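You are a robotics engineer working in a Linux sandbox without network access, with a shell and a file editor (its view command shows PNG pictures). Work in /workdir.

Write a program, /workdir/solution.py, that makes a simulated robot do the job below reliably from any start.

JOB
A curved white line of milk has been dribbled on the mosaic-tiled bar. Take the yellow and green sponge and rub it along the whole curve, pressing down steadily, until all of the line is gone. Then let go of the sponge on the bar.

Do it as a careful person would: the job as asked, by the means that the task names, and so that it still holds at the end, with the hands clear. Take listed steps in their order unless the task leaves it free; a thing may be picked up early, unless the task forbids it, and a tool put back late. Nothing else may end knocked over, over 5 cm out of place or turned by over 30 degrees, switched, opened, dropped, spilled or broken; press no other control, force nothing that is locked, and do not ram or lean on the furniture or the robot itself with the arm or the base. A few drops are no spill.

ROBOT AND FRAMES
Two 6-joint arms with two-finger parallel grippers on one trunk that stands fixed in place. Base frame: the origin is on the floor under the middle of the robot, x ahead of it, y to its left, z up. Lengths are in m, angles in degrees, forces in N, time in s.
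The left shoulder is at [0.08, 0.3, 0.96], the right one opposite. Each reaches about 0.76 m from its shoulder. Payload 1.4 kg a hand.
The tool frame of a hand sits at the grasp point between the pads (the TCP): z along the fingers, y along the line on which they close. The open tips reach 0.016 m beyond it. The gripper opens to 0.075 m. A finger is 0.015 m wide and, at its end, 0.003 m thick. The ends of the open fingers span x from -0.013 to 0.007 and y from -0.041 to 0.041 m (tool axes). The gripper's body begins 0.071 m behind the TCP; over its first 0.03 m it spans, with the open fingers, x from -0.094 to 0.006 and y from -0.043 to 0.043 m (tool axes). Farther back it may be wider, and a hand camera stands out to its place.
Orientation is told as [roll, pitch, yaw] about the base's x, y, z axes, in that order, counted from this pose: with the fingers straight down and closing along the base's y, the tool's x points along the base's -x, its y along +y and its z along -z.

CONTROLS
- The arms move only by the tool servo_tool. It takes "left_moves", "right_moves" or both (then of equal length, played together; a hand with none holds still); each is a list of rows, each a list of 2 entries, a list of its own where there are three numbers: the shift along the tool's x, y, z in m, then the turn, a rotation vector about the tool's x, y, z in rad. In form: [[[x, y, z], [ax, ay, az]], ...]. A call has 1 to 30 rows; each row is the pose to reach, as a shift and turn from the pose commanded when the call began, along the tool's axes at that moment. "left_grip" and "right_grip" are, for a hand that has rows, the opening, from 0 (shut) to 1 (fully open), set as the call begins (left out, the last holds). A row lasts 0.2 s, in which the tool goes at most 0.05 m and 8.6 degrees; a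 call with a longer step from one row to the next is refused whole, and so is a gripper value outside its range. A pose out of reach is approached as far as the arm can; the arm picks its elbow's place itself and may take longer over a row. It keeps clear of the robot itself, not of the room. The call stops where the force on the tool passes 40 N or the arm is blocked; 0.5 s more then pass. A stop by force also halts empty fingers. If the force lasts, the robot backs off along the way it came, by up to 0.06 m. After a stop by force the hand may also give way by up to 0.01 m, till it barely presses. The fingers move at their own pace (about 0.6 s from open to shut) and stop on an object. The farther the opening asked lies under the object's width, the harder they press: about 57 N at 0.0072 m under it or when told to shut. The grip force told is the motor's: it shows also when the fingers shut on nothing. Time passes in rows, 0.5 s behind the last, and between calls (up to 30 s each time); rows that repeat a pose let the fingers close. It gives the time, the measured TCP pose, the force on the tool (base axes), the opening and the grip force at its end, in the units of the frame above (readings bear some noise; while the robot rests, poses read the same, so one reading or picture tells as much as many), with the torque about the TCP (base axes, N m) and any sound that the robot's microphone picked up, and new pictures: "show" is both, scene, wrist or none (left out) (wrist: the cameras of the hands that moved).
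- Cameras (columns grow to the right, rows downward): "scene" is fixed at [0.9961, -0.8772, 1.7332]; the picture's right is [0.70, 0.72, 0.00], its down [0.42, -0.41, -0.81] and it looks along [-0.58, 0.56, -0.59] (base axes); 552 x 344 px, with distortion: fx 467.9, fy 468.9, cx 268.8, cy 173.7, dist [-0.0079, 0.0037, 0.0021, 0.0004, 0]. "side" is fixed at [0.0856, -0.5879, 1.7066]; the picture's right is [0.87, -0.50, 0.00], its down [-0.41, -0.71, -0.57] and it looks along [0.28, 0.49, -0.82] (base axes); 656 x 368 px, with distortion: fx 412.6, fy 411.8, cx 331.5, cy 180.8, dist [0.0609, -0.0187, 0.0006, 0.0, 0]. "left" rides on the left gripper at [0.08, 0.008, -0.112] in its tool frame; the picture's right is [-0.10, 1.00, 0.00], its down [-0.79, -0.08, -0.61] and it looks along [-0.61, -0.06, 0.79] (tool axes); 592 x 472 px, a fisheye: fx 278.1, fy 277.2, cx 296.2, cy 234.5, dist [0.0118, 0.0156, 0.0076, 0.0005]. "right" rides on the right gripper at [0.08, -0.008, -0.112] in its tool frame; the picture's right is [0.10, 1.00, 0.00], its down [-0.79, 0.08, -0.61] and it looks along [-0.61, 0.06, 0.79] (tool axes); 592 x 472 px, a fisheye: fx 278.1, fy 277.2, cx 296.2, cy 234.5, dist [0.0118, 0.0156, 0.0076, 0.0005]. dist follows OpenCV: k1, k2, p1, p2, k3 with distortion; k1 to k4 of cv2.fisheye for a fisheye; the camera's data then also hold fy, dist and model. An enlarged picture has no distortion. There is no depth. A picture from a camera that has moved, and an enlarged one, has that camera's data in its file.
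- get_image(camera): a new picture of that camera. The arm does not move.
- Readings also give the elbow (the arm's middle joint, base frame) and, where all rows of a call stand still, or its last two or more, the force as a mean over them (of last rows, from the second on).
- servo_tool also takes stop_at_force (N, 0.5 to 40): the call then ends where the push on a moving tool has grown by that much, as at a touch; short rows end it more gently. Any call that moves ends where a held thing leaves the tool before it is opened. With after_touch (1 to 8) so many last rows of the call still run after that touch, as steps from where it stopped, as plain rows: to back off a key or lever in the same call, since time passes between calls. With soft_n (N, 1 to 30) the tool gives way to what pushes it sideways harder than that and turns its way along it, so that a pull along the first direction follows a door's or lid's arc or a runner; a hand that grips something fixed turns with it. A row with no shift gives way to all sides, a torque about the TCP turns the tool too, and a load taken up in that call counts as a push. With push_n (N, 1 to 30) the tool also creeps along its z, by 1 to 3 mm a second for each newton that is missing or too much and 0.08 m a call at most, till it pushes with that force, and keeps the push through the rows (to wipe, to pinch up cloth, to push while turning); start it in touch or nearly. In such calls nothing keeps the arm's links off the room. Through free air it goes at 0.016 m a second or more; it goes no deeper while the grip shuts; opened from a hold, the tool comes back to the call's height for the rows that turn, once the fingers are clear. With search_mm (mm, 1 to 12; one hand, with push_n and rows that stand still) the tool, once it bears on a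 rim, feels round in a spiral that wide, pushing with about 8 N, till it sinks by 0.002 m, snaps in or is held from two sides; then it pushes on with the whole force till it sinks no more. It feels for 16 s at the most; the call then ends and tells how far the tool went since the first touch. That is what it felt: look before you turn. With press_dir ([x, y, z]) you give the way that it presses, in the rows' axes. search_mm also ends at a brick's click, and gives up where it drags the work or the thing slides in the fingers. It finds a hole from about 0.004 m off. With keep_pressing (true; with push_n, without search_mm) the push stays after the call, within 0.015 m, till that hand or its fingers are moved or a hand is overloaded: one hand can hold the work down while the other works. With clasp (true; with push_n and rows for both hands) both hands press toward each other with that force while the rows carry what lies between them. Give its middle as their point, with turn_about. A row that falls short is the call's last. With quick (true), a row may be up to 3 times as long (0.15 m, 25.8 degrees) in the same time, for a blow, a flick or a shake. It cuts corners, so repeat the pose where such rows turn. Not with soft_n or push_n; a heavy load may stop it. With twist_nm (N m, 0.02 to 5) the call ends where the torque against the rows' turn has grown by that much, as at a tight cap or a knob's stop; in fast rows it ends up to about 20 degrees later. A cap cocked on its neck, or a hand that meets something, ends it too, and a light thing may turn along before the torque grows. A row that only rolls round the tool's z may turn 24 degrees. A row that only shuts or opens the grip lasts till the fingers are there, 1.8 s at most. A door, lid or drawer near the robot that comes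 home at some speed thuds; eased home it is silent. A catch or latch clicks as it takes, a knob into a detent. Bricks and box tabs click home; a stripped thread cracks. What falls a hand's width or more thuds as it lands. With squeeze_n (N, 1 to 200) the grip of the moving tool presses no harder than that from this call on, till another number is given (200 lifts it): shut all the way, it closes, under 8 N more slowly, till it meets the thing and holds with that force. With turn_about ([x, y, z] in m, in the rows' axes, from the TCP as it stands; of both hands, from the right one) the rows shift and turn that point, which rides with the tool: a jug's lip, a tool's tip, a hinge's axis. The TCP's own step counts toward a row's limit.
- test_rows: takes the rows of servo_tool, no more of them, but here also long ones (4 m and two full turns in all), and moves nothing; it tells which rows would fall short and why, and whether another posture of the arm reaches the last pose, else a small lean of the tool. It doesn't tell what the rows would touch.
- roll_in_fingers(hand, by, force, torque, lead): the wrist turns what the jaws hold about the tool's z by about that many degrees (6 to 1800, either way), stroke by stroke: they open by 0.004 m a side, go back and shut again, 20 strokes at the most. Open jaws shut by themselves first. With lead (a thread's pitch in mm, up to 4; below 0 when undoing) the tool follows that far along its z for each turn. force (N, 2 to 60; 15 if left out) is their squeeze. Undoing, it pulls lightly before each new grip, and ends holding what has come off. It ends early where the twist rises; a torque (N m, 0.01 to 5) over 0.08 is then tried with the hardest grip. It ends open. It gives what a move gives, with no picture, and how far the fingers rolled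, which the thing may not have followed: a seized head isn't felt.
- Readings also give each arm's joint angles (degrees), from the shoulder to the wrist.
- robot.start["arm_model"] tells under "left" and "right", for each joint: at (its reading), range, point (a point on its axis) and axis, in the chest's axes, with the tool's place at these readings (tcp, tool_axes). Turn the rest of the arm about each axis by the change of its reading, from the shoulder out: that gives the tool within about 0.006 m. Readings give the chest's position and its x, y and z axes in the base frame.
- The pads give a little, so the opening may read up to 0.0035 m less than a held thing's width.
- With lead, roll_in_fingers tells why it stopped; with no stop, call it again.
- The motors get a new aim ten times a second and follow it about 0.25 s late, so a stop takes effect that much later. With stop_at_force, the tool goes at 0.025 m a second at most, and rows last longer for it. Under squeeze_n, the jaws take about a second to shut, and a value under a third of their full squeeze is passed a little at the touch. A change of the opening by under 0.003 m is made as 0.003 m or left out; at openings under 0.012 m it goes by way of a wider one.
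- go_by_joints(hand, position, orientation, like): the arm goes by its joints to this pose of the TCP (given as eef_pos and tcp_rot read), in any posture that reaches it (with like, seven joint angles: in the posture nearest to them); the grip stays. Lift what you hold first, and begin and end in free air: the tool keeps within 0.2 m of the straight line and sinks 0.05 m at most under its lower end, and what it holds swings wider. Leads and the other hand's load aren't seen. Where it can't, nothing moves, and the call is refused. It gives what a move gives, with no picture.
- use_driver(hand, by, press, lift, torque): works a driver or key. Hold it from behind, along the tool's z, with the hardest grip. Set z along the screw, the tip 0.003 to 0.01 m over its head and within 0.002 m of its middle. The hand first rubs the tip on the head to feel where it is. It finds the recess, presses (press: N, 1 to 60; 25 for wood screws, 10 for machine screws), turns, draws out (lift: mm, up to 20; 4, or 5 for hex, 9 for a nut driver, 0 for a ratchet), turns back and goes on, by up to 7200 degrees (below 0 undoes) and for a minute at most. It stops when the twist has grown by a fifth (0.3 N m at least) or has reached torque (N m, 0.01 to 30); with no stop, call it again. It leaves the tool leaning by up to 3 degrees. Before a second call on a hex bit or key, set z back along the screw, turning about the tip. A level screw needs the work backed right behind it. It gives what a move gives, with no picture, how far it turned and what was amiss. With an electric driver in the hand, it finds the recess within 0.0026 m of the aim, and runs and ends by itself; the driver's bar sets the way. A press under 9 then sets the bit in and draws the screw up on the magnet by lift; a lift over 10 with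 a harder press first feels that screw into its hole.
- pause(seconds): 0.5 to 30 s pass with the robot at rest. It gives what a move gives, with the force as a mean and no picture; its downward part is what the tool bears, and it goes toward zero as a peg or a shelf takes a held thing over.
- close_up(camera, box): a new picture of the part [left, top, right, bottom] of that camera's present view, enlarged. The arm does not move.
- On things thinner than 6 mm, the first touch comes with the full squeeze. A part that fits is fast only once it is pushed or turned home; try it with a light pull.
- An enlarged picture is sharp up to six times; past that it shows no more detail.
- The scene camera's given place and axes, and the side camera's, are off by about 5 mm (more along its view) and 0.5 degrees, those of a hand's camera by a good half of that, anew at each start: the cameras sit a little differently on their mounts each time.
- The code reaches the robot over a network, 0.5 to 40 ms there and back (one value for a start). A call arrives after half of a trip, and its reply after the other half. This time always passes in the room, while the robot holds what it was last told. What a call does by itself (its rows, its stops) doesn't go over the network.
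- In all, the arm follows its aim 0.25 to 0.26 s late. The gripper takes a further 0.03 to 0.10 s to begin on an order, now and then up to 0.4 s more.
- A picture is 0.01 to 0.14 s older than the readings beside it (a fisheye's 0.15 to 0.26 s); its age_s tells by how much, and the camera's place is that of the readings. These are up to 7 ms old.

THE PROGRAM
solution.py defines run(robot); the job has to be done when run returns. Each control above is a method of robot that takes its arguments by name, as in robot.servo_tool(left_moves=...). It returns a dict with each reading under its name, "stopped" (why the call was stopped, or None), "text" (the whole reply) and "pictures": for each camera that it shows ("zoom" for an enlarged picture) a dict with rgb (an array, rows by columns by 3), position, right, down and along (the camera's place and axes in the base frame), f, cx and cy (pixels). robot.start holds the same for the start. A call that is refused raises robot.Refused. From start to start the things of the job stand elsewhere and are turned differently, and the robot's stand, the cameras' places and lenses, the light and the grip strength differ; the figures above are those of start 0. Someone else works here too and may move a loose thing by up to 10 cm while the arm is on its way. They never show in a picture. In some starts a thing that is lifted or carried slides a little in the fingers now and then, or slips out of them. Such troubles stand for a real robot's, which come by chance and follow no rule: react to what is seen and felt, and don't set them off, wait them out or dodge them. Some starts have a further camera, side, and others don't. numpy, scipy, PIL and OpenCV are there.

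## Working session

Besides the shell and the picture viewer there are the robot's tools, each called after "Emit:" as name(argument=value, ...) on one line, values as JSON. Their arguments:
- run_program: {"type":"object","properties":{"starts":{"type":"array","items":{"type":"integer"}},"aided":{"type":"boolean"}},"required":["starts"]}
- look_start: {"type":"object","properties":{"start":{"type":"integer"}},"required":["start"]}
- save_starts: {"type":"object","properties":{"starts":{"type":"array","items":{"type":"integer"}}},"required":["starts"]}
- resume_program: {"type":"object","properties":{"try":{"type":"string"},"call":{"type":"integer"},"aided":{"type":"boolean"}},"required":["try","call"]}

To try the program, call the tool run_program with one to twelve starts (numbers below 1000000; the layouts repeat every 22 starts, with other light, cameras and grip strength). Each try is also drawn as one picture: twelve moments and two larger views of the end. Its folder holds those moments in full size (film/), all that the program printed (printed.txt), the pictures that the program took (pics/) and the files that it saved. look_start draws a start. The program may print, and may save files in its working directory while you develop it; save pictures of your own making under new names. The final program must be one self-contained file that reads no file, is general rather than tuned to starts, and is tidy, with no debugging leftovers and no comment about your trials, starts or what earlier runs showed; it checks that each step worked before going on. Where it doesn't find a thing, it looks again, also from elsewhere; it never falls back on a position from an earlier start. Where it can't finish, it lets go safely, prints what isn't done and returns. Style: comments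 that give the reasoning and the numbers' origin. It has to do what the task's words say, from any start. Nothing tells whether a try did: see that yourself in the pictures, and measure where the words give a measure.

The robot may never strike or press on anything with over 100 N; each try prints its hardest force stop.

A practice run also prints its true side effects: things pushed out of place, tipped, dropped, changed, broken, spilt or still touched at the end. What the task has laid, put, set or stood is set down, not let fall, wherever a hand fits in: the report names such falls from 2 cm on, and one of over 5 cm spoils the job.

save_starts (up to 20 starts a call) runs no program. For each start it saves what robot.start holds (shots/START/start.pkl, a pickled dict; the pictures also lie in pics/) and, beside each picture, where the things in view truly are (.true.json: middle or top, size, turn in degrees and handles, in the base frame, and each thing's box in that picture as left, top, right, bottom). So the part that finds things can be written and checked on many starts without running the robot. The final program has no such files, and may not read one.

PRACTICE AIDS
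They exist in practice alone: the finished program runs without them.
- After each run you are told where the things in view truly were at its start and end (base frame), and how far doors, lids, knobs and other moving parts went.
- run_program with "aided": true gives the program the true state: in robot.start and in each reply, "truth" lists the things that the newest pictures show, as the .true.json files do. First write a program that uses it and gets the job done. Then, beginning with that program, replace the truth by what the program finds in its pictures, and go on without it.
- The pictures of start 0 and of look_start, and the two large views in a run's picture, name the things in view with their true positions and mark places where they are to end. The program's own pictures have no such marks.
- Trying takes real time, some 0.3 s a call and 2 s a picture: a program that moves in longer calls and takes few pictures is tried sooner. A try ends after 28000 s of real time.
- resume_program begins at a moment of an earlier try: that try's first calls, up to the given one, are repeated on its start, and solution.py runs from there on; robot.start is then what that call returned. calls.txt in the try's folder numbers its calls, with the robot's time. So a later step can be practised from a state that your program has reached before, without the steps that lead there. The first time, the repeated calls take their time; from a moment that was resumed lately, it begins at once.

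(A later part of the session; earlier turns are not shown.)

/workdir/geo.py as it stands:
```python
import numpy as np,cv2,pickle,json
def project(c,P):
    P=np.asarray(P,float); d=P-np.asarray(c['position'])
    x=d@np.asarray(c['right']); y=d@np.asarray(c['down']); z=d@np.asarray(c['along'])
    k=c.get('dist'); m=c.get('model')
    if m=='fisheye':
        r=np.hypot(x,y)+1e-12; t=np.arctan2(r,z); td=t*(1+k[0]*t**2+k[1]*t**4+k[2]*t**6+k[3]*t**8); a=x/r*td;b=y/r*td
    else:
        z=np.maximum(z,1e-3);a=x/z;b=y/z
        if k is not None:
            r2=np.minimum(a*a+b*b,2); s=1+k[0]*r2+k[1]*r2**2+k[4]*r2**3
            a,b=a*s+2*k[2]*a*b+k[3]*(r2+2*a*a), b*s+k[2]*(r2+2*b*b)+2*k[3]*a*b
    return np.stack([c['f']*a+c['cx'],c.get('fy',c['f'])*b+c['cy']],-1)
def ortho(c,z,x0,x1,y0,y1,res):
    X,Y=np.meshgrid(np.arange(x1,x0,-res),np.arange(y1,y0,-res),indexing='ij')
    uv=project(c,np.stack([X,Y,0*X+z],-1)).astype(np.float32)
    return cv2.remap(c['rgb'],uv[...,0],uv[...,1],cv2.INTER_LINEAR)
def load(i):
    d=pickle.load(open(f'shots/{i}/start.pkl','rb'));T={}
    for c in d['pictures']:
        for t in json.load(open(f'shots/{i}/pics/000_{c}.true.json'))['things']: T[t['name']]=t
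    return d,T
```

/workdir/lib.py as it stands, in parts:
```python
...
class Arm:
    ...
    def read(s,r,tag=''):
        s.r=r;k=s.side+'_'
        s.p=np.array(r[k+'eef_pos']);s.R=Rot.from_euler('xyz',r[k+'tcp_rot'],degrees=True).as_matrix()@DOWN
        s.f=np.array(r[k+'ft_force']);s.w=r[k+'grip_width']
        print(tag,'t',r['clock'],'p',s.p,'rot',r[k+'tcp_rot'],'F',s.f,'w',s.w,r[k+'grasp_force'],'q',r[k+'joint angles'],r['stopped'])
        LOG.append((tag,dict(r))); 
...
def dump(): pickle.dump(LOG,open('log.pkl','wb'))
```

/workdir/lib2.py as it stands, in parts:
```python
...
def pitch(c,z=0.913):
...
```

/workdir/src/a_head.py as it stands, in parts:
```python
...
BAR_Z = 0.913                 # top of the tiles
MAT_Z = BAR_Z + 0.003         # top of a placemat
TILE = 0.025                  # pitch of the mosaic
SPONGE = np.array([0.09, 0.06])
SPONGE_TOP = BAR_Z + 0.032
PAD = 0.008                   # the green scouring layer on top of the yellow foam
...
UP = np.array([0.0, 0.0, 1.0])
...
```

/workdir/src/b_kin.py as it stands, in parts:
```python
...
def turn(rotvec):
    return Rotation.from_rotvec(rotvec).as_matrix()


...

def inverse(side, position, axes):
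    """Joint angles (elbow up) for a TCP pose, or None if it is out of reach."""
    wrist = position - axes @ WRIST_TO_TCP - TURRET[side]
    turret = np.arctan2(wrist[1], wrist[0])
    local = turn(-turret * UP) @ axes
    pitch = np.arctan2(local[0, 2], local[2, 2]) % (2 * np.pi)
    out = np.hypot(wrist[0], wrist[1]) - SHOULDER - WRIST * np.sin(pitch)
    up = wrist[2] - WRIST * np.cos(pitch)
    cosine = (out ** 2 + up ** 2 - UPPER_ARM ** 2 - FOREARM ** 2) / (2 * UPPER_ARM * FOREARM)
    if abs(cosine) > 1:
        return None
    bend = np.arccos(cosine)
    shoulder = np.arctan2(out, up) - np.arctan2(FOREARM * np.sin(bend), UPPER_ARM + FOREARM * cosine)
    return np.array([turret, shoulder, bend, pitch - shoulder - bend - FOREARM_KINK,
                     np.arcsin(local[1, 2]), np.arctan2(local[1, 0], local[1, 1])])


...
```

```bash
cd /workdir; cat > src/c_see.py <<'E'
# ---------------------------------------------------------------- cameras

class View:
    """A picture together with its camera."""

    def __init__(self, picture):
        self.rgb = picture["rgb"]
        self.position = np.array(picture["position"], float)
        self.axes = np.array([picture[key] for key in ("right", "down", "along")], float)
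        self.focal = np.array([picture["f"], picture.get("fy", picture["f"])])
        self.centre = np.array([picture["cx"], picture["cy"]])
        self.dist = np.array(picture.get("dist", np.zeros(5)), float)
        self.fisheye = picture.get("model") == "fisheye"
        self.free = np.ones(self.rgb.shape[:2], np.uint8)    # pixels that show the room
        if self.fisheye:
            self.free &= self.rgb.max(axis=2) > 0
            rows, columns = np.indices(self.free.shape)
            self.free &= np.hypot(columns - self.centre[0], rows - self.centre[1]) < 1.1 * self.focal[0]

    def project(self, points):
        x, y, z = np.moveaxis((points - self.position) @ self.axes.T, -1, 0)
        k = self.dist
        if self.fisheye:
            radius = np.hypot(x, y) + 1e-12
            angle = np.arctan2(radius, z)
            scale = angle * np.polyval([k[3], k[2], k[1], k[0], 1], angle ** 2) / radius
            plane = [x * scale, y * scale]
        else:
            x, y = x / np.maximum(z, 1e-3), y / np.maximum(z, 1e-3)
            r2 = np.minimum(x * x + y * y, 2)    # the polynomial folds back far outside the picture
            scale = np.polyval([k[4], k[1], k[0], 1], r2)
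            plane = [x * scale + 2 * k[2] * x * y + k[3] * (r2 + 2 * x * x),
                     y * scale + 2 * k[3] * x * y + k[2] * (r2 + 2 * y * y)]
        return np.stack(plane, axis=-1) * self.focal + self.centre

    def rays(self, pixels):
        """Unit rays of a fisheye's pixels in the base frame."""
        plane = (pixels - self.centre) / self.focal
        radius = np.linalg.norm(plane, axis=1, keepdims=True) + 1e-12
        angle = radius
        for _ in range(6):
            angle = radius / np.polyval(np.append(self.dist[3::-1], 1), angle ** 2)
        return np.hstack([plane / radius * np.sin(angle), np.cos(angle)]) @ self.axes

    def hide_hand(self, position, axes, width):
        """Mask out the fingers and the gripper's body (data sheet, grown by 4 mm)."""
        half = width / 2
        parts = [[(x, s * y, z) for x, y, z in [(0.011, half - 0.004, 0.02), (0.011, half + 0.008, 0.02),
                                                (-0.017, half - 0.004, 0.02), (0.011, half + 0.03, -0.05),
                                                (0.011, half - 0.004, -0.071), (-0.06, half - 0.004, -0.05)]]
                 for s in (-1, 1)]
        parts.append([(x, y, z) for x in (-0.094, 0.011) for y in (-0.06, 0.06) for z in (-0.05, -0.2)])
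        for corners in map(np.array, parts):
            # Straight edges bend in a fisheye, so they are projected point by point.
            edges = np.linspace(corners[:, None], corners[None], 6).reshape(-1, 3)
            outline = cv2.convexHull(self.project(position + edges @ axes.T).astype(np.int32))
            cv2.fillConvexPoly(self.free, outline, 0)


class Map:
    """What a view shows of a level plane, redrawn as a square seen from above."""

    def __init__(self, view, z, middle, half, cell):
        self.view, self.z, self.cell = view, z, cell
        self.origin = np.array(middle[:2]) - half
        steps = np.arange(int(2 * half / cell)) * cell
        self.xy = np.stack(np.meshgrid(steps, steps), axis=-1) + self.origin
        pixels = view.project(np.dstack([self.xy, np.full(self.xy.shape[:2], z)])).astype(np.float32)
        self.rgb = cv2.remap(view.rgb, pixels, None, cv2.INTER_LINEAR,
                             borderMode=cv2.BORDER_REPLICATE).astype(np.float32)
        self.seen = cv2.remap(view.free, pixels, None, cv2.INTER_NEAREST) > 0

    def blur(self, image, metres):
        return cv2.GaussianBlur(image.astype(np.float32), (0, 0), metres / self.cell)

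    def morph(self, image, operation, metres):
        size = 2 * int(round(metres / self.cell / 2)) + 1
        disc = cv2.getStructuringElement(cv2.MORPH_ELLIPSE, (size, size))
        if image.dtype == bool:
            return cv2.morphologyEx(image.astype(np.uint8), operation, disc) > 0
        return cv2.morphologyEx(image, operation, disc)

    def patches(self, mask, smallest, largest=np.inf):
        """The mask's connected parts whose area (m^2) lies between the bounds."""
        labels, _ = ndimage.label(mask)
        areas = np.bincount(labels.ravel()) * self.cell ** 2
        return [labels == i for i in range(1, len(areas)) if smallest <= areas[i] <= largest]

    def cells(self, xy):
        return (np.asarray(xy) - self.origin) / self.cell

    def ratios(self):
        """log(green / red) and log(green / blue): colour without brightness."""
        red, green, blue = np.moveaxis(np.log(self.blur(self.rgb, self.cell) + 5), -1, 0)
        return green - red, green - blue


def grid_tilt(view):
    """The turn that puts a hand camera right, or None. The tile joints, like most edges
    in the room, run along the base's x or y, so each edge's viewing plane must contain
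    one of these two directions."""
    grey = np.log(cv2.GaussianBlur(view.rgb.mean(axis=2).astype(np.float32), (0, 0), 0.9) + 15)
    gx, gy = cv2.Scharr(grey, -1, 1, 0) / 32, cv2.Scharr(grey, -1, 0, 1) / 32
    xx, xy, yy = (cv2.GaussianBlur(product, (0, 0), 2) for product in (gx * gx, gx * gy, gy * gy))
    strength = np.hypot(xx - yy, 2 * xy)
    rows, columns = np.nonzero((strength > 0.7 * (xx + yy)) & (strength > 0.007 ** 2)
                               & (cv2.erode(view.free, np.ones((9, 9), np.uint8), borderValue=0) > 0))
    across = 0.5 * np.arctan2(2 * xy, xx - yy)[rows, columns]
    pixels, step = np.column_stack([columns, rows]), np.column_stack([-np.sin(across), np.cos(across)])
    rays = view.rays(pixels)
    normals = np.cross(rays, view.rays(pixels + step))
    normals /= np.linalg.norm(normals, axis=1, keepdims=True)
    below = rays[:, 2] < -0.3
    rays, normals = rays[below], normals[below]
    if len(rays) < 3000:
        return None
    tilt = np.eye(3)
    # The tolerance shrinks from the readings' worst error to the edges' own scatter.
    for tolerance in np.radians([8, 7, 6, 5, 4, 3, 3, 2.5, 2.5, 2, 2, 2] + [1.5] * 6):
        turned = normals @ tilt.T
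        lever = np.sqrt(1.0001 - (rays @ tilt.T)[:, :2] ** 2)
        family = np.abs(turned[:, :2] / lever).argmin(axis=1)
        each = np.arange(len(family))
        miss = turned[each, family] / lever[each, family]
        slope = np.cross(turned, np.eye(3)[family]) / lever[each, family, None]
        weighted = slope * np.exp(-0.5 * (miss / tolerance) ** 2)[:, None]
        tilt = turn(-1.3 * np.linalg.solve(weighted.T @ slope + np.eye(3), weighted.T @ miss)) @ tilt
    return tilt if Rotation.from_matrix(tilt).magnitude() < np.radians(12) else None


def grid_fit(view):
    """Refine a nearly level view until the joints lie on a grid of the tiles' pitch.
    Returns the extra turn, the camera's extra height and the joints' coherence (0 to 1)."""
    height = view.position[2] - BAR_Z
    half = np.clip(1.5 * height, 0.16, 0.3)
    plane = Map(view, BAR_Z, view.position + 0.4 * half * view.axes[2], half, 0.001)
    grey = plane.blur(np.log(plane.rgb.mean(axis=2) + 15), 0.0015)
    usable = plane.morph(plane.seen, cv2.MORPH_ERODE, 0.008)
    families = []
    for axis in (0, 1):
        # Joints are bright ridges; the cap keeps a few strong edges from outvoting them.
        ridge = -cv2.Sobel(grey, -1, 2 - 2 * axis, 2 * axis) / 4
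        crest = usable & (ridge > 0.002) & (ridge == ndimage.maximum_filter1d(ridge, 9, axis=1 - axis))
        rays = np.column_stack([plane.xy[crest] - view.position[:2], np.full(crest.sum(), -height)])
        families.append((rays, np.minimum(ridge[crest], 0.01)))

    def misfit(change):
        """change: a turn in degrees and a rise in units of 2 mm."""
        tilt, total = turn(np.radians(change[:3])), 0
        for axis, (rays, weights) in enumerate(families):
            turned = rays @ tilt.T
            place = turned[:, axis] / -turned[:, 2] * (height + 0.002 * change[3])
            total += abs(weights @ np.exp(2j * np.pi * place / TILE)) / (weights.sum() + 1)
        return -total / 2

    start = min((np.array([0, 0, 0, rise]) for rise in np.arange(-10, 10.1, 0.5)), key=misfit)
    best = optimize.minimize(misfit, start, method="Nelder-Mead", options=dict(
        initial_simplex=np.vstack([start, start + 0.5 * np.eye(4)]), xatol=0.02, fatol=1e-4))
    return turn(np.radians(best.x[:3])), 0.002 * best.x[3], -best.fun


E
cat > t1.py <<'E'
import pickle,glob,time,sys
exec(open('src/a_head.py').read()+open('src/b_kin.py').read()+open('src/c_see.py').read())
def level(pic,read):
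    v=View(pic); v.hide_hand(*read,.075); t=grid_tilt(v)
    if t is None: return v,None,0,0,0
    v.axes=v.axes@t.T; v.position=read[0]+t@(v.position-read[0])
    t2,dz,q=grid_fit(v); 
    v.axes=v.axes@t2.T; v.position=v.position+dz*UP
    return v,t,t2,dz,q
if __name__=='__main__':
    V={}
    for f in sorted(glob.glob('runs/008_*/log.pkl')):
        L=pickle.load(open(f,'rb')); s=f.split('/')[1][4:]; line=s; V[s]={'truth':L['truth'],'scene':View(L['scene']).__dict__}
        for k in('surveyright','surveyleft','closeright','closeleft','spongeright'):
            t0=time.time(); v,t,t2,dz,q=level(*L[k]); V[s][k]=v.__dict__
            line+=' |%s %.1f dz%3.0f q%.2f'%(np.round(Rotation.from_matrix(t).as_rotvec(degrees=True)).astype(int),np.degrees(Rotation.from_matrix(t2).magnitude()),dz*1000,q)
        print(line,'%.2fs'%(time.time()-t0))
    pickle.dump(V,open('v/views.pkl','wb'))
    ims=[]
    for k in ('closeright','closeleft','spongeright'):
        d=V['start13'][k]; im=d['rgb'].copy(); im[d['free']==0]=im[d['free']==0]//2+np.array([100,0,0],np.uint8); ims.append(im)
    cv2.imwrite('v/a.png',np.hstack(ims)[...,::-1])
E
python3 t1.py
```

```text
start1 |[3 0 2] 3.8 dz  4 q0.24 |[2 3 2] 1.1 dz -7 q0.16 |[2 0 1] 2.1 dz  4 q0.35 |[4 4 1] 0.4 dz-27 q0.11 |[1 1 0] 1.0 dz -2 q0.34 0.23s
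start10 |[ 1 -4  1] 1.7 dz  9 q0.15 |[-2  0  0] 1.4 dz -2 q0.50 |[ 3 -5  0] 5.4 dz -7 q0.07 |[0 1 0] 0.3 dz  1 q0.51 |[ 0 -6  1] 4.8 dz 12 q0.07 0.28s
start13 |[ 1  1 -1] 1.7 dz  1 q0.31 |[-1  0  2] 1.4 dz -5 q0.29 |[ 1 -3 -1] 0.9 dz-20 q0.28 |[-1 -1  1] 1.7 dz  0 q0.28 |[0 1 0] 0.9 dz -0 q0.17 0.24s
start15 |[ 4 -2  1] 2.7 dz  6 q0.30 |[-1 -1 -3] 1.0 dz  5 q0.46 |[ 3 -2  0] 2.0 dz  1 q0.28 |[-1  0 -3] 0.8 dz  6 q0.36 |[3 0 1] 2.9 dz -4 q0.21 0.25s
start16 |[ 0 -2  3] 1.2 dz  1 q0.21 |[0 1 2] 2.6 dz 26 q0.22 |[ 2 -1  3] 3.2 dz  4 q0.21 |[-1  1  2] 0.8 dz -0 q0.39 |[0 0 2] 0.5 dz  1 q0.19 0.26sTraceback (most recent call last):
  File "/workdir/t1.py", line 16, in <module>
    line+=' |%s %.1f dz%3.0f q%.2f'%(np.round(Rotation.from_matrix(t).as_rotvec(degrees=True)).astype(int),np.degrees(Rotation.from_matrix(t2).magnitude()),dz*1000,q)
                                              ~~~~~~~~~~~~~~~~~~~~^^^
  File "scipy/spatial/transform/_rotation.pyx", line 1128, in scipy.spatial.transform._rotation.Rotation.from_matrix
ValueError: Expected `matrix` to have shape (3, 3) or (N, 3, 3), got ()
```

View /workdir/v/a.png

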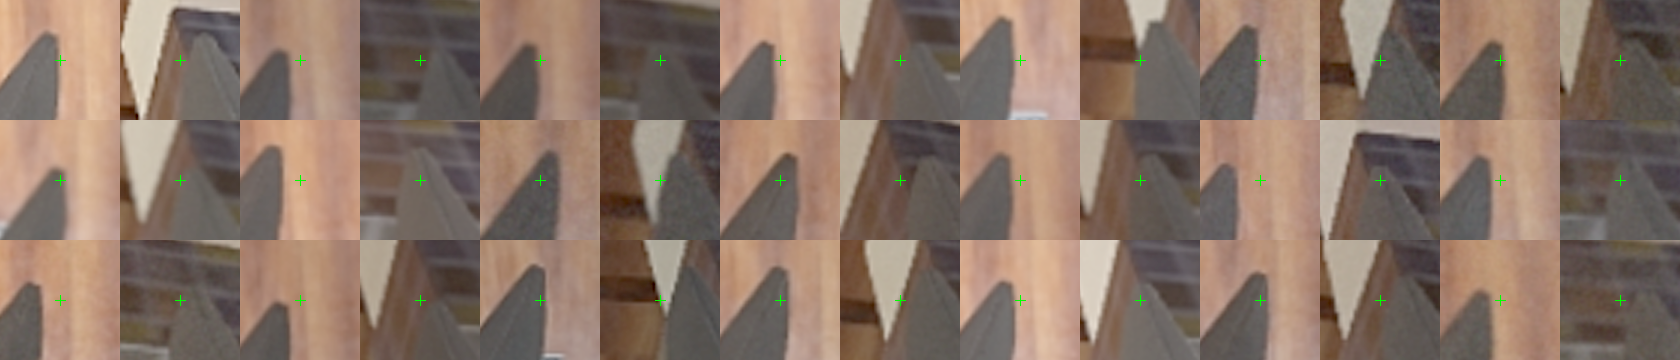

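```bash
cd /workdir; cat > t2.py <<'E'
from t1 import *
ims=[];ms=[]
for s,k in [(10,'closeright'),(10,'spongeright'),(18,'surveyright'),(1,'closeleft')]:
    L=pickle.load(open(f'runs/008_start{s}/log.pkl','rb')); v,t,t2,dz,q=level(*L[k]); d=v.__dict__
    im=d['rgb'].copy(); im[d['free']==0]=im[d['free']==0]//2+np.array([100,0,0],np.uint8); ims.append(cv2.resize(im,(444,354)))
    m=Map(v,BAR_Z,v.position+.1*v.axes[2],.25,.5/444.01); ms.append((m.rgb*m.seen[...,None]).astype(np.uint8)[:444,:444]); print(q)
cv2.imwrite('v/a.png',np.vstack([np.hstack(ims),np.hstack(ms)])[...,::-1])
E
python3 t2.py
```

```text
0.07218799313766436
0.07044802952828733
0.27718471261430344
0.10769754603644502
```

View /workdir/v/a.png

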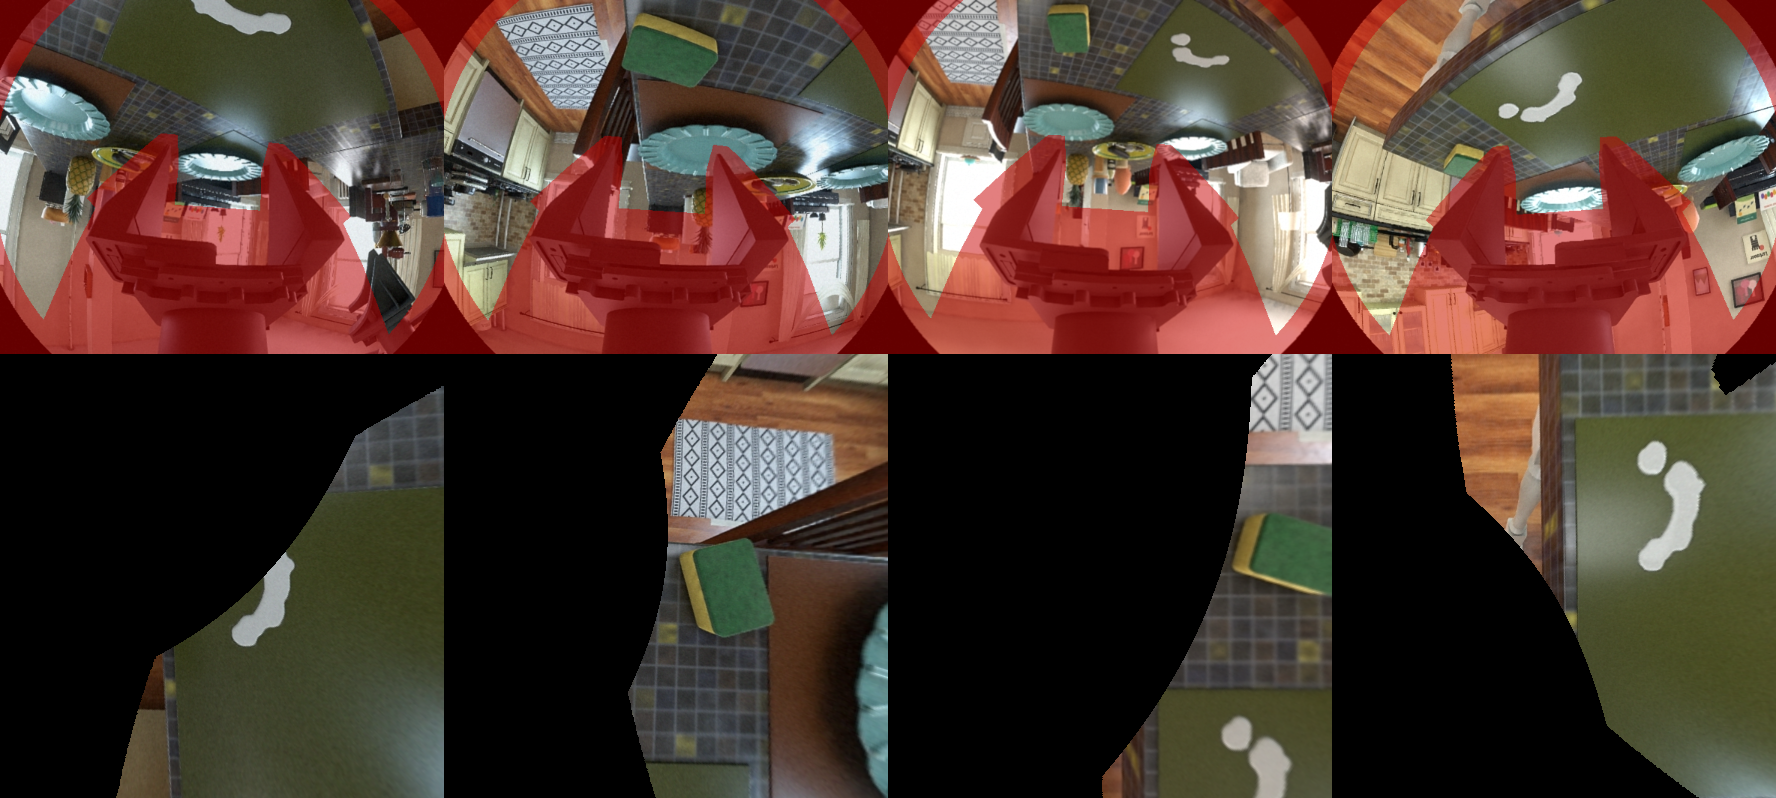

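```bash
cd /workdir; python3 - <<'E'
s=open('src/c_see.py').read()
s=s.replace('''for y in (-0.06, 0.06) for z in (-0.05, -0.2)])''','''for y in (-0.06, 0.06) for z in (-0.065, -0.2)])''')
a=s.index('def grid_tilt'); 
s=s[:a]+'''def room_tilt(view):
    """The turn that puts a hand camera right, or None. The tile joints and most other
    edges in the room run along the base's axes, so the plane through the camera and
    an edge must contain one of the three."""
    grey = np.log(cv2.GaussianBlur(view.rgb.mean(axis=2).astype(np.float32), (0, 0), 0.9) + 15)
    gx, gy = cv2.Scharr(grey, -1, 1, 0) / 32, cv2.Scharr(grey, -1, 0, 1) / 32
    xx, xy, yy = (cv2.GaussianBlur(product, (0, 0), 2) for product in (gx * gx, gx * gy, gy * gy))
    strength = np.hypot(xx - yy, 2 * xy)
    rows, columns = np.nonzero((strength > 0.75 * (xx + yy)) & (strength > 0.007 ** 2)
                               & (cv2.erode(view.free, np.ones((9, 9), np.uint8), borderValue=0) > 0))
    if len(rows) < 3000:
        return None
    across = 0.5 * np.arctan2(2 * xy, xx - yy)[rows, columns]
    pixels, step = np.column_stack([columns, rows]), np.column_stack([-np.sin(across), np.cos(across)])
    normals = np.cross(view.rays(pixels - step / 2), view.rays(pixels + step / 2))
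    normals /= np.linalg.norm(normals, axis=1, keepdims=True)
    # An edge seen end on fits its axis whatever its direction in the picture.
    lever = np.maximum(np.sqrt(1.0001 - view.rays(pixels) ** 2), 0.3)
    tilt, each = np.eye(3), np.arange(len(rows))
    # The tolerance shrinks from the readings' worst error to the edges' own scatter.
    for tolerance in np.radians(np.geomspace(7, 1.2, 30)):
        turned = normals @ tilt.T
        family = np.abs(turned / lever).argmin(axis=1)
        miss = turned[each, family] / lever[each, family]
        slope = np.cross(turned, np.eye(3)[family]) / lever[each, family, None]
        weighted = slope * np.exp(-0.5 * (miss / tolerance) ** 2)[:, None]
        tilt = turn(-1.5 * np.linalg.solve(weighted.T @ slope + np.eye(3), weighted.T @ miss)) @ tilt
    return tilt if Rotation.from_matrix(tilt).magnitude() < np.radians(12) else None


def grid_fit(view):
    """Refine a nearly level view until the joints lie on a grid of the tiles' pitch.
    Returns the extra turn, the camera's extra height and the joints' coherence (0 to 1)."""
    height = view.position[2] - BAR_Z
    # The room shows best above the fingers, about 0.3 rad over the picture's middle.
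    ray = view.axes[2] - 0.3 * view.axes[1]
    middle = view.position + ray * height / max(-ray[2], 0.5)
    plane = Map(view, BAR_Z, middle, np.clip(1.5 * height, 0.15, 0.3), 0.001)
    grey = plane.blur(np.log(plane.rgb.mean(axis=2) + 15), 0.0015)
    usable = plane.morph(plane.seen, cv2.MORPH_ERODE, 0.008)
    families = []
    for axis in (0, 1):
        # Joints are bright ridges; the cap keeps a few strong edges from outvoting them.
        ridge = -cv2.Sobel(grey, -1, 2 - 2 * axis, 2 * axis) / 4
        crest = usable & (ridge > 0.003) & (ridge == ndimage.maximum_filter1d(ridge, 9, axis=1 - axis))
        rays = np.column_stack([plane.xy[crest] - view.position[:2], np.full(crest.sum(), -height)])
        families.append((rays, np.minimum(ridge[crest], 0.015)))

    def coherence(change):
        """change: a turn in degrees and a rise in units of 2 mm."""
        tilt, total = turn(np.radians(change[:3])), 0
        for axis, (rays, weights) in enumerate(families):
            turned = rays @ tilt.T
            place = turned[:, axis] / -turned[:, 2] * (height + 0.002 * change[3])
            total += abs(weights @ np.exp(2j * np.pi * place / TILE)) / (weights.sum() + 1)
        return total / 2

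    def cost(change):
        # The room's edges are good to about a degree, the height readings to a centimetre.
        return -np.log(coherence(change) + 1e-3) + np.sum((change / [8, 8, 8, 25]) ** 2)

    start = min((np.array([0, 0, 0, rise]) for rise in np.arange(-10, 10.1, 0.5)), key=cost)
    best = optimize.minimize(cost, start, method="Nelder-Mead", options=dict(
        initial_simplex=np.vstack([start, start + 0.5 * np.eye(4)]), xatol=0.02, fatol=1e-4)).x
    return turn(np.radians(best[:3])), 0.002 * best[3], coherence(best)


'''
open('src/c_see.py','w').write(s)
E
sed -i 's/grid_tilt/room_tilt/' t1.py; python3 t1.py
```

```text
start1 |[1 0 1] 0.7 dz  2 q0.48 |[2 4 2] 0.7 dz -7 q0.27 |[0 1 0] 0.4 dz  1 q0.58 |[5 4 2] 0.7 dz-12 q0.23 |[0 1 0] 1.0 dz -2 q0.35 0.29s<string>:243: RuntimeWarning: invalid value encountered in sqrt
numpy/linalg/_linalg.py:2431: RuntimeWarning: invalid value encountered in det
  r = _umath_linalg.det(a, signature=signature)
Traceback (most recent call last):
  File "/workdir/t1.py", line 15, in <module>
    t0=time.time(); v,t,t2,dz,q=level(*L[k]); V[s][k]=v.__dict__
                                ~~~~~^^^^^^^
  File "/workdir/t1.py", line 4, in level
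    v=View(pic); v.hide_hand(*read,.075); t=room_tilt(v)
                                            ~~~~~~~~~^^^
  File "<string>", line 253, in room_tilt
  File "scipy/spatial/transform/_rotation.pyx", line 1159, in scipy.spatial.transform._rotation.Rotation.from_matrix
numpy.linalg.LinAlgError: SVD did not converge
```

```bash
cd /workdir; python3 - <<'E'
s=open('src/c_see.py').read()
s=s.replace("np.maximum(np.sqrt(1.0001 - view.rays(pixels) ** 2), 0.3)","np.sqrt(np.maximum(1 - view.rays(pixels) ** 2, 0.1))")
open('src/c_see.py','w').write(s)
E
python3 t1.py; cat > t3.py <<'E'
from t1 import *
import geo
# colour statistics of sponge top, foam, mat, milk in the fixed cameras
A={k:[] for k in('green','mat','milk','tile')}
for i in range(40):
    d,T=geo.load(i); m=np.array(T['placemat']['centre'])
    for cam in('scene','side'):
        v=View(d['pictures'][cam])
        for k,p,z in(('green',T['sponge']['centre'],SPONGE_TOP),('mat',m+[.05,-.12,0],MAT_Z),('milk',m+[-.037,-.14,0],MAT_Z)):
            M=Map(v,z,np.array(p),.008,.002); a,b=M.ratios()
            if M.seen.all(): A[k].append([np.median(a),np.median(b),np.median(M.rgb[...,1])])
for k in('green','mat','milk'): print(k,'\n',np.percentile(A[k],[0,5,10,25,50,75,90,100],axis=0).T.round(2))
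E
python3 t3.py
```

```text
start1 |[1 0 1] 0.7 dz  2 q0.48 |[2 4 2] 0.7 dz -7 q0.27 |[0 1 0] 0.4 dz  1 q0.58 |[5 4 2] 0.7 dz-12 q0.23 |[0 1 0] 1.0 dz -2 q0.35 0.36s
start10 |[-1 -3  0] 0.5 dz  7 q0.20 |[-1  1  0] 0.8 dz -1 q0.47 |[ 1 -6  1] 0.7 dz  2 q0.17 |[0 1 1] 0.3 dz -1 q0.60 |[-1 -6  1] 1.5 dz 17 q0.08 0.37s
start13 |[ 0  1 -1] 0.4 dz  3 q0.47 |[0 0 2] 0.7 dz  3 q0.36 |[-1  0 -1] 1.0 dz -1 q0.46 |[ 0 -1  2] 0.6 dz -1 q0.44 |[1 1 0] 0.9 dz  1 q0.20 0.30s
start15 |[ 2 -1  0] 0.7 dz  1 q0.48 |[ 0 -1 -3] 0.7 dz  1 q0.52 |[2 0 0] 0.7 dz -1 q0.42 |[-1 -1 -3] 0.6 dz  0 q0.49 |[2 0 1] 1.2 dz  2 q0.25 0.30s
start16 |[ 0 -1  3] 0.7 dz  7 q0.26 |[-2  1  1] 0.5 dz -2 q0.44 |[-1 -2  3] 1.3 dz -2 q0.27 |[-1  1  2] 0.5 dz -0 q0.53 |[0 0 2] 0.6 dz  1 q0.24 0.32s
start18 |[ 2 -3 -1] 0.7 dz  7 q0.47 |[-1  2 -1] 0.6 dz -1 q0.50 |[ 4 -3 -3] 1.0 dz 12 q0.37 |[ 1  2 -1] 1.0 dz -3 q0.51 |[ 3 -3 -1] 0.7 dz  2 q0.29 0.39s
start2 |[-2  2  4] 0.8 dz  0 q0.37 |[1 2 2] 0.3 dz -5 q0.28 |[-3 -1  1] 1.6 dz -3 q0.35 |[1 0 2] 0.4 dz -4 q0.36 |[-2  4  4] 0.9 dz-12 q0.21 0.32s
start29 |[ 3 -1  2] 0.7 dz  4 q0.44 |[-1  1  2] 0.5 dz -3 q0.31 |[ 3 -2  2] 1.5 dz-11 q0.39 |[0 2 1] 0.4 dz -3 q0.40 |[3 1 2] 0.2 dz -2 q0.42 0.27s
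start3 |[ 1  0 -2] 0.4 dz  2 q0.54 |[-3  4  0] 0.3 dz -4 q0.53 |[ 1 -1 -1] 1.5 dz -2 q0.46 |[1 4 1] 0.4 dz -9 q0.53 |[ 1  0 -1] 0.8 dz -2 q0.34 0.32s
start4 |[0 1 2] 1.2 dz -2 q0.34 |[ 0  0 -5] 1.2 dz -1 q0.34 |[-1  0  1] 0.9 dz -6 q0.28 |[ 1  0 -3] 0.2 dz -2 q0.42 |[0 2 2] 0.3 dz -7 q0.25 0.30s
start6 |[-2 -2  1] 0.6 dz  4 q0.58 |[ 3  2 -2] 0.7 dz  0 q0.25 |[ 0 -5  3] 2.3 dz  6 q0.53 |[ 4  0 -1] 0.5 dz -7 q0.28 |[-1 -2  1] 0.9 dz  6 q0.44 0.27s
start9 |[-1  2  0] 1.0 dz  5 q0.29 |[1 5 3] 0.2 dz -8 q0.65 |[-4  3 -1] 0.3 dz -9 q0.43 |[3 5 4] 1.1 dz-19 q0.68 |[-2  2 -1] 0.4 dz -4 q0.24 0.34s
green 
 [[  0.29   0.36   0.39   0.43   0.48   0.53   0.57   0.64]
 [  0.25   0.3    0.31   0.34   0.38   0.41   0.44   0.49]
 [ 85.   102.   107.45 115.   122.5  130.12 142.   151.  ]]
mat 
 [[-2.000e-02 -1.000e-02  0.000e+00  2.000e-02  3.000e-02  5.000e-02
   8.000e-02  1.100e-01]
 [ 6.000e-02  1.800e-01  2.800e-01  4.200e-01  4.900e-01  5.600e-01
   5.800e-01  7.200e-01]
 [ 5.900e+01  7.838e+01  8.200e+01  8.800e+01  9.650e+01  1.045e+02
   1.122e+02  1.410e+02]]
milk 
 [[-4.000e-02 -3.000e-02 -2.000e-02 -1.000e-02  0.000e+00  2.000e-02
   4.000e-02  7.000e-02]
 [-6.000e-02 -2.000e-02 -2.000e-02  0.000e+00  2.000e-02  3.000e-02
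   5.000e-02  1.000e-01]
 [ 1.600e+02  1.799e+02  1.928e+02  2.030e+02  2.165e+02  2.330e+02
   2.442e+02  2.550e+02]]
```

```bash
cd /workdir; cat > src/c_things.py <<'E'
# ---------------------------------------------------------------- finding things

def find_sponge(view, middle, half):
    """(centre, yaw of the long side) of the sponge lying green side up, or None."""
    plane = Map(view, SPONGE_TOP, middle, half, max(0.001, half / 200))
    over_red, over_blue = plane.ratios()
    # Half of the pad's 0.48 and 0.38; olive mats lack the first, turquoise plates the second.
    green = plane.morph((over_red > 0.24) & (over_blue > 0.17) & plane.seen, cv2.MORPH_CLOSE, 0.005)
    green = plane.morph(green, cv2.MORPH_OPEN, 0.008)
    clear = plane.morph(plane.seen, cv2.MORPH_ERODE, 0.004)
    foot = view.position[:2]
    height = view.position[2] - SPONGE_TOP
    angles = np.radians(np.arange(0, 360, 10))
    corner = 0.007
    extent = np.abs(np.column_stack([np.cos(angles), np.sin(angles)])) @ (SPONGE / 2 - corner) + corner

    def gaps(guess, outline):
        """How far each point lies outside the pad's silhouette: its rounded top together
        with its lower rim, which seems shifted towards the camera."""
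        normals = np.column_stack([np.cos(angles + guess[2]), np.sin(angles + guess[2])])
        top = normals @ (guess[:2] - foot) + guess[3] * extent
        return ((outline - foot) @ normals.T - np.maximum(top, top * height / (height + PAD))).max(axis=1)

    found = []
    for patch in plane.patches(green, 0.5 * SPONGE.prod(), 2.2 * SPONGE.prod()):
        patch = ndimage.binary_fill_holes(patch)
        outline = plane.xy[patch & ~ndimage.binary_erosion(patch) & clear]
        if len(outline) * plane.cell < SPONGE.sum():     # less than half of the rim shows
            continue
        fit = min((optimize.least_squares(gaps, [*plane.xy[patch].mean(axis=0), yaw, 1], args=(outline,),
                                          loss="cauchy", f_scale=0.001, x_scale=[1, 1, 25, 25])
                   for yaw in np.radians([0, 45, 90, 135])), key=lambda result: result.cost)
        scatter = np.percentile(np.abs(fit.fun), 75)
        if scatter < 0.003 and abs(fit.x[3] - 1) < 0.15:
            found.append((scatter, fit.x))
    if not found:
        return None
    best = min(found, key=lambda item: item[0])[1]
    DBG.append((min(f[0] for f in found),best[3]))
    return best[:2], best[2]


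def white_patches(plane):
    """Mask of what looks like milk: colourless, brighter than its surroundings, narrower
    than 0.06 m and sharply outlined. Glare fades out softly, and joints are too thin."""
    white = plane.morph(plane.blur(plane.rgb.min(axis=2), 0.001), cv2.MORPH_OPEN, 0.009)
    over = white - plane.morph(white, cv2.MORPH_OPEN, 0.06)
    step = plane.morph(white, cv2.MORPH_GRADIENT, 0.008)
    colourless = np.maximum(*np.abs(plane.ratios())) < 0.16
    inside = plane.morph(plane.seen, cv2.MORPH_ERODE, 0.006)
    mask = np.zeros(white.shape, bool)
    # Sheen lifts the ground unevenly, so every level is tried for an outline.
    for level in range(90, 250, 10):
        for patch in plane.patches((white > level) & (over > 10) & plane.seen, 1.2e-4, 0.02):
            rim = patch & ~ndimage.binary_erosion(patch)
            contrast = np.median(over[patch])
            if (contrast > 25 and inside[rim].mean() > 0.7 and colourless[patch].mean() > 0.7
                    and np.percentile(step[rim], 15) > max(0.55 * contrast, 20)):
                mask |= patch
    return mask


E
cat > t4.py <<'E'
from t1 import *
DBG=[]
exec(open('src/c_things.py').read())
V=pickle.load(open('v/views.pkl','rb'))
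def mk(d):
    v=View.__new__(View); v.__dict__=d; return v
if __name__=='__main__':
  ims=[]
  for s,D in V.items():
    S=[t for t in D['truth'] if t['name']=='sponge'][0]; c=np.array(S['corners'])[:,:2]; e=max([c[1]-c[0],c[2]-c[1]],key=np.linalg.norm); yaw=np.arctan2(e[1],e[0])
    line=s; t0=time.time()
    for k in('scene','surveyright','spongeright'):
        f=find_sponge(mk(D[k]),[.55,-.05],.45) if k!='spongeright' else find_sponge(mk(D[k]),S['centre'],.15)
        line+=' | none' if f is None else ' | %s %.1f sc%.1f s%.3f'%(np.round((f[0]-S['centre'][:2])*1000),(np.degrees(f[1]-yaw)+90)%180-90,DBG[-1][0]*1000,DBG[-1][1])
    print(line,'%.1f'%(time.time()-t0))
    row=[]
    for k in('scene','surveyright','surveyleft'):
        P=Map(mk(D[k]),MAT_Z,[.58,0],.36,.002); m=white_patches(P); im=(P.rgb*P.seen[...,None]).astype(np.uint8); im[m]=(255,0,0); row.append(cv2.resize(im,(200,200),interpolation=cv2.INTER_AREA))
    ims.append(np.hstack(row))
  cv2.imwrite('v/a.png',np.vstack([np.hstack(ims[k:k+3]) for k in range(0,12,3)])[...,::-1])
E
python3 t4.py
```

```text
start1 | none | [ 9. -5.] -0.6 sc2.2 s0.924 | [ 7. -1.] -0.7 sc1.1 s0.999 0.1
start10 | [-5. -3.] 0.5 sc1.4 s0.954 | [5. 5.] -1.1 sc1.6 s0.954 | [-1. -6.] -1.2 sc0.8 s0.981 0.1
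start13 | [4. 6.] -0.6 sc1.2 s0.943 | none | [ 6. -9.] 0.6 sc1.2 s1.004 0.1
start15 | [5. 7.] 0.7 sc1.1 s0.937 | [14.  0.] 0.3 sc1.0 s0.942 | [14. -3.] 0.5 sc0.5 s1.004 0.1
start16 | none | [11.  3.] -3.3 sc2.6 s0.989 | [8. 5.] 0.1 sc0.9 s1.026 0.1
start18 | [-0.  7.] 0.3 sc1.3 s0.985 | [11. -2.] -0.2 sc1.0 s0.948 | [7. 1.] 0.2 sc0.6 s0.974 0.1
start2 | none | [15.  2.] 1.0 sc1.2 s0.962 | [17.  4.] -0.6 sc0.6 s1.018 0.1
start29 | [-1.  1.] 0.5 sc1.1 s0.996 | [5. 0.] -0.5 sc1.0 s0.992 | [4. 2.] -0.7 sc1.2 s1.013 0.1
start3 | [-8. -1.] 0.5 sc0.9 s0.982 | [0. 2.] -0.4 sc1.0 s1.001 | [ 2. -2.] -0.3 sc0.4 s1.020 0.1
start4 | [15. 12.] -0.2 sc0.9 s1.001 | [13. -4.] 0.5 sc1.1 s1.001 | [10. -2.] 0.1 sc1.1 s1.033 0.1
start6 | [ 7. 15.] -0.7 sc1.4 s0.999 | [13.  5.] 0.1 sc1.0 s0.975 | [11. -0.] -0.1 sc0.5 s0.987 0.1
start9 | [ 5. -4.] -0.1 sc1.1 s0.981 | [13.  2.] -2.2 sc2.6 s0.990 | [4. 2.] 1.0 sc1.3 s0.995 0.1
```

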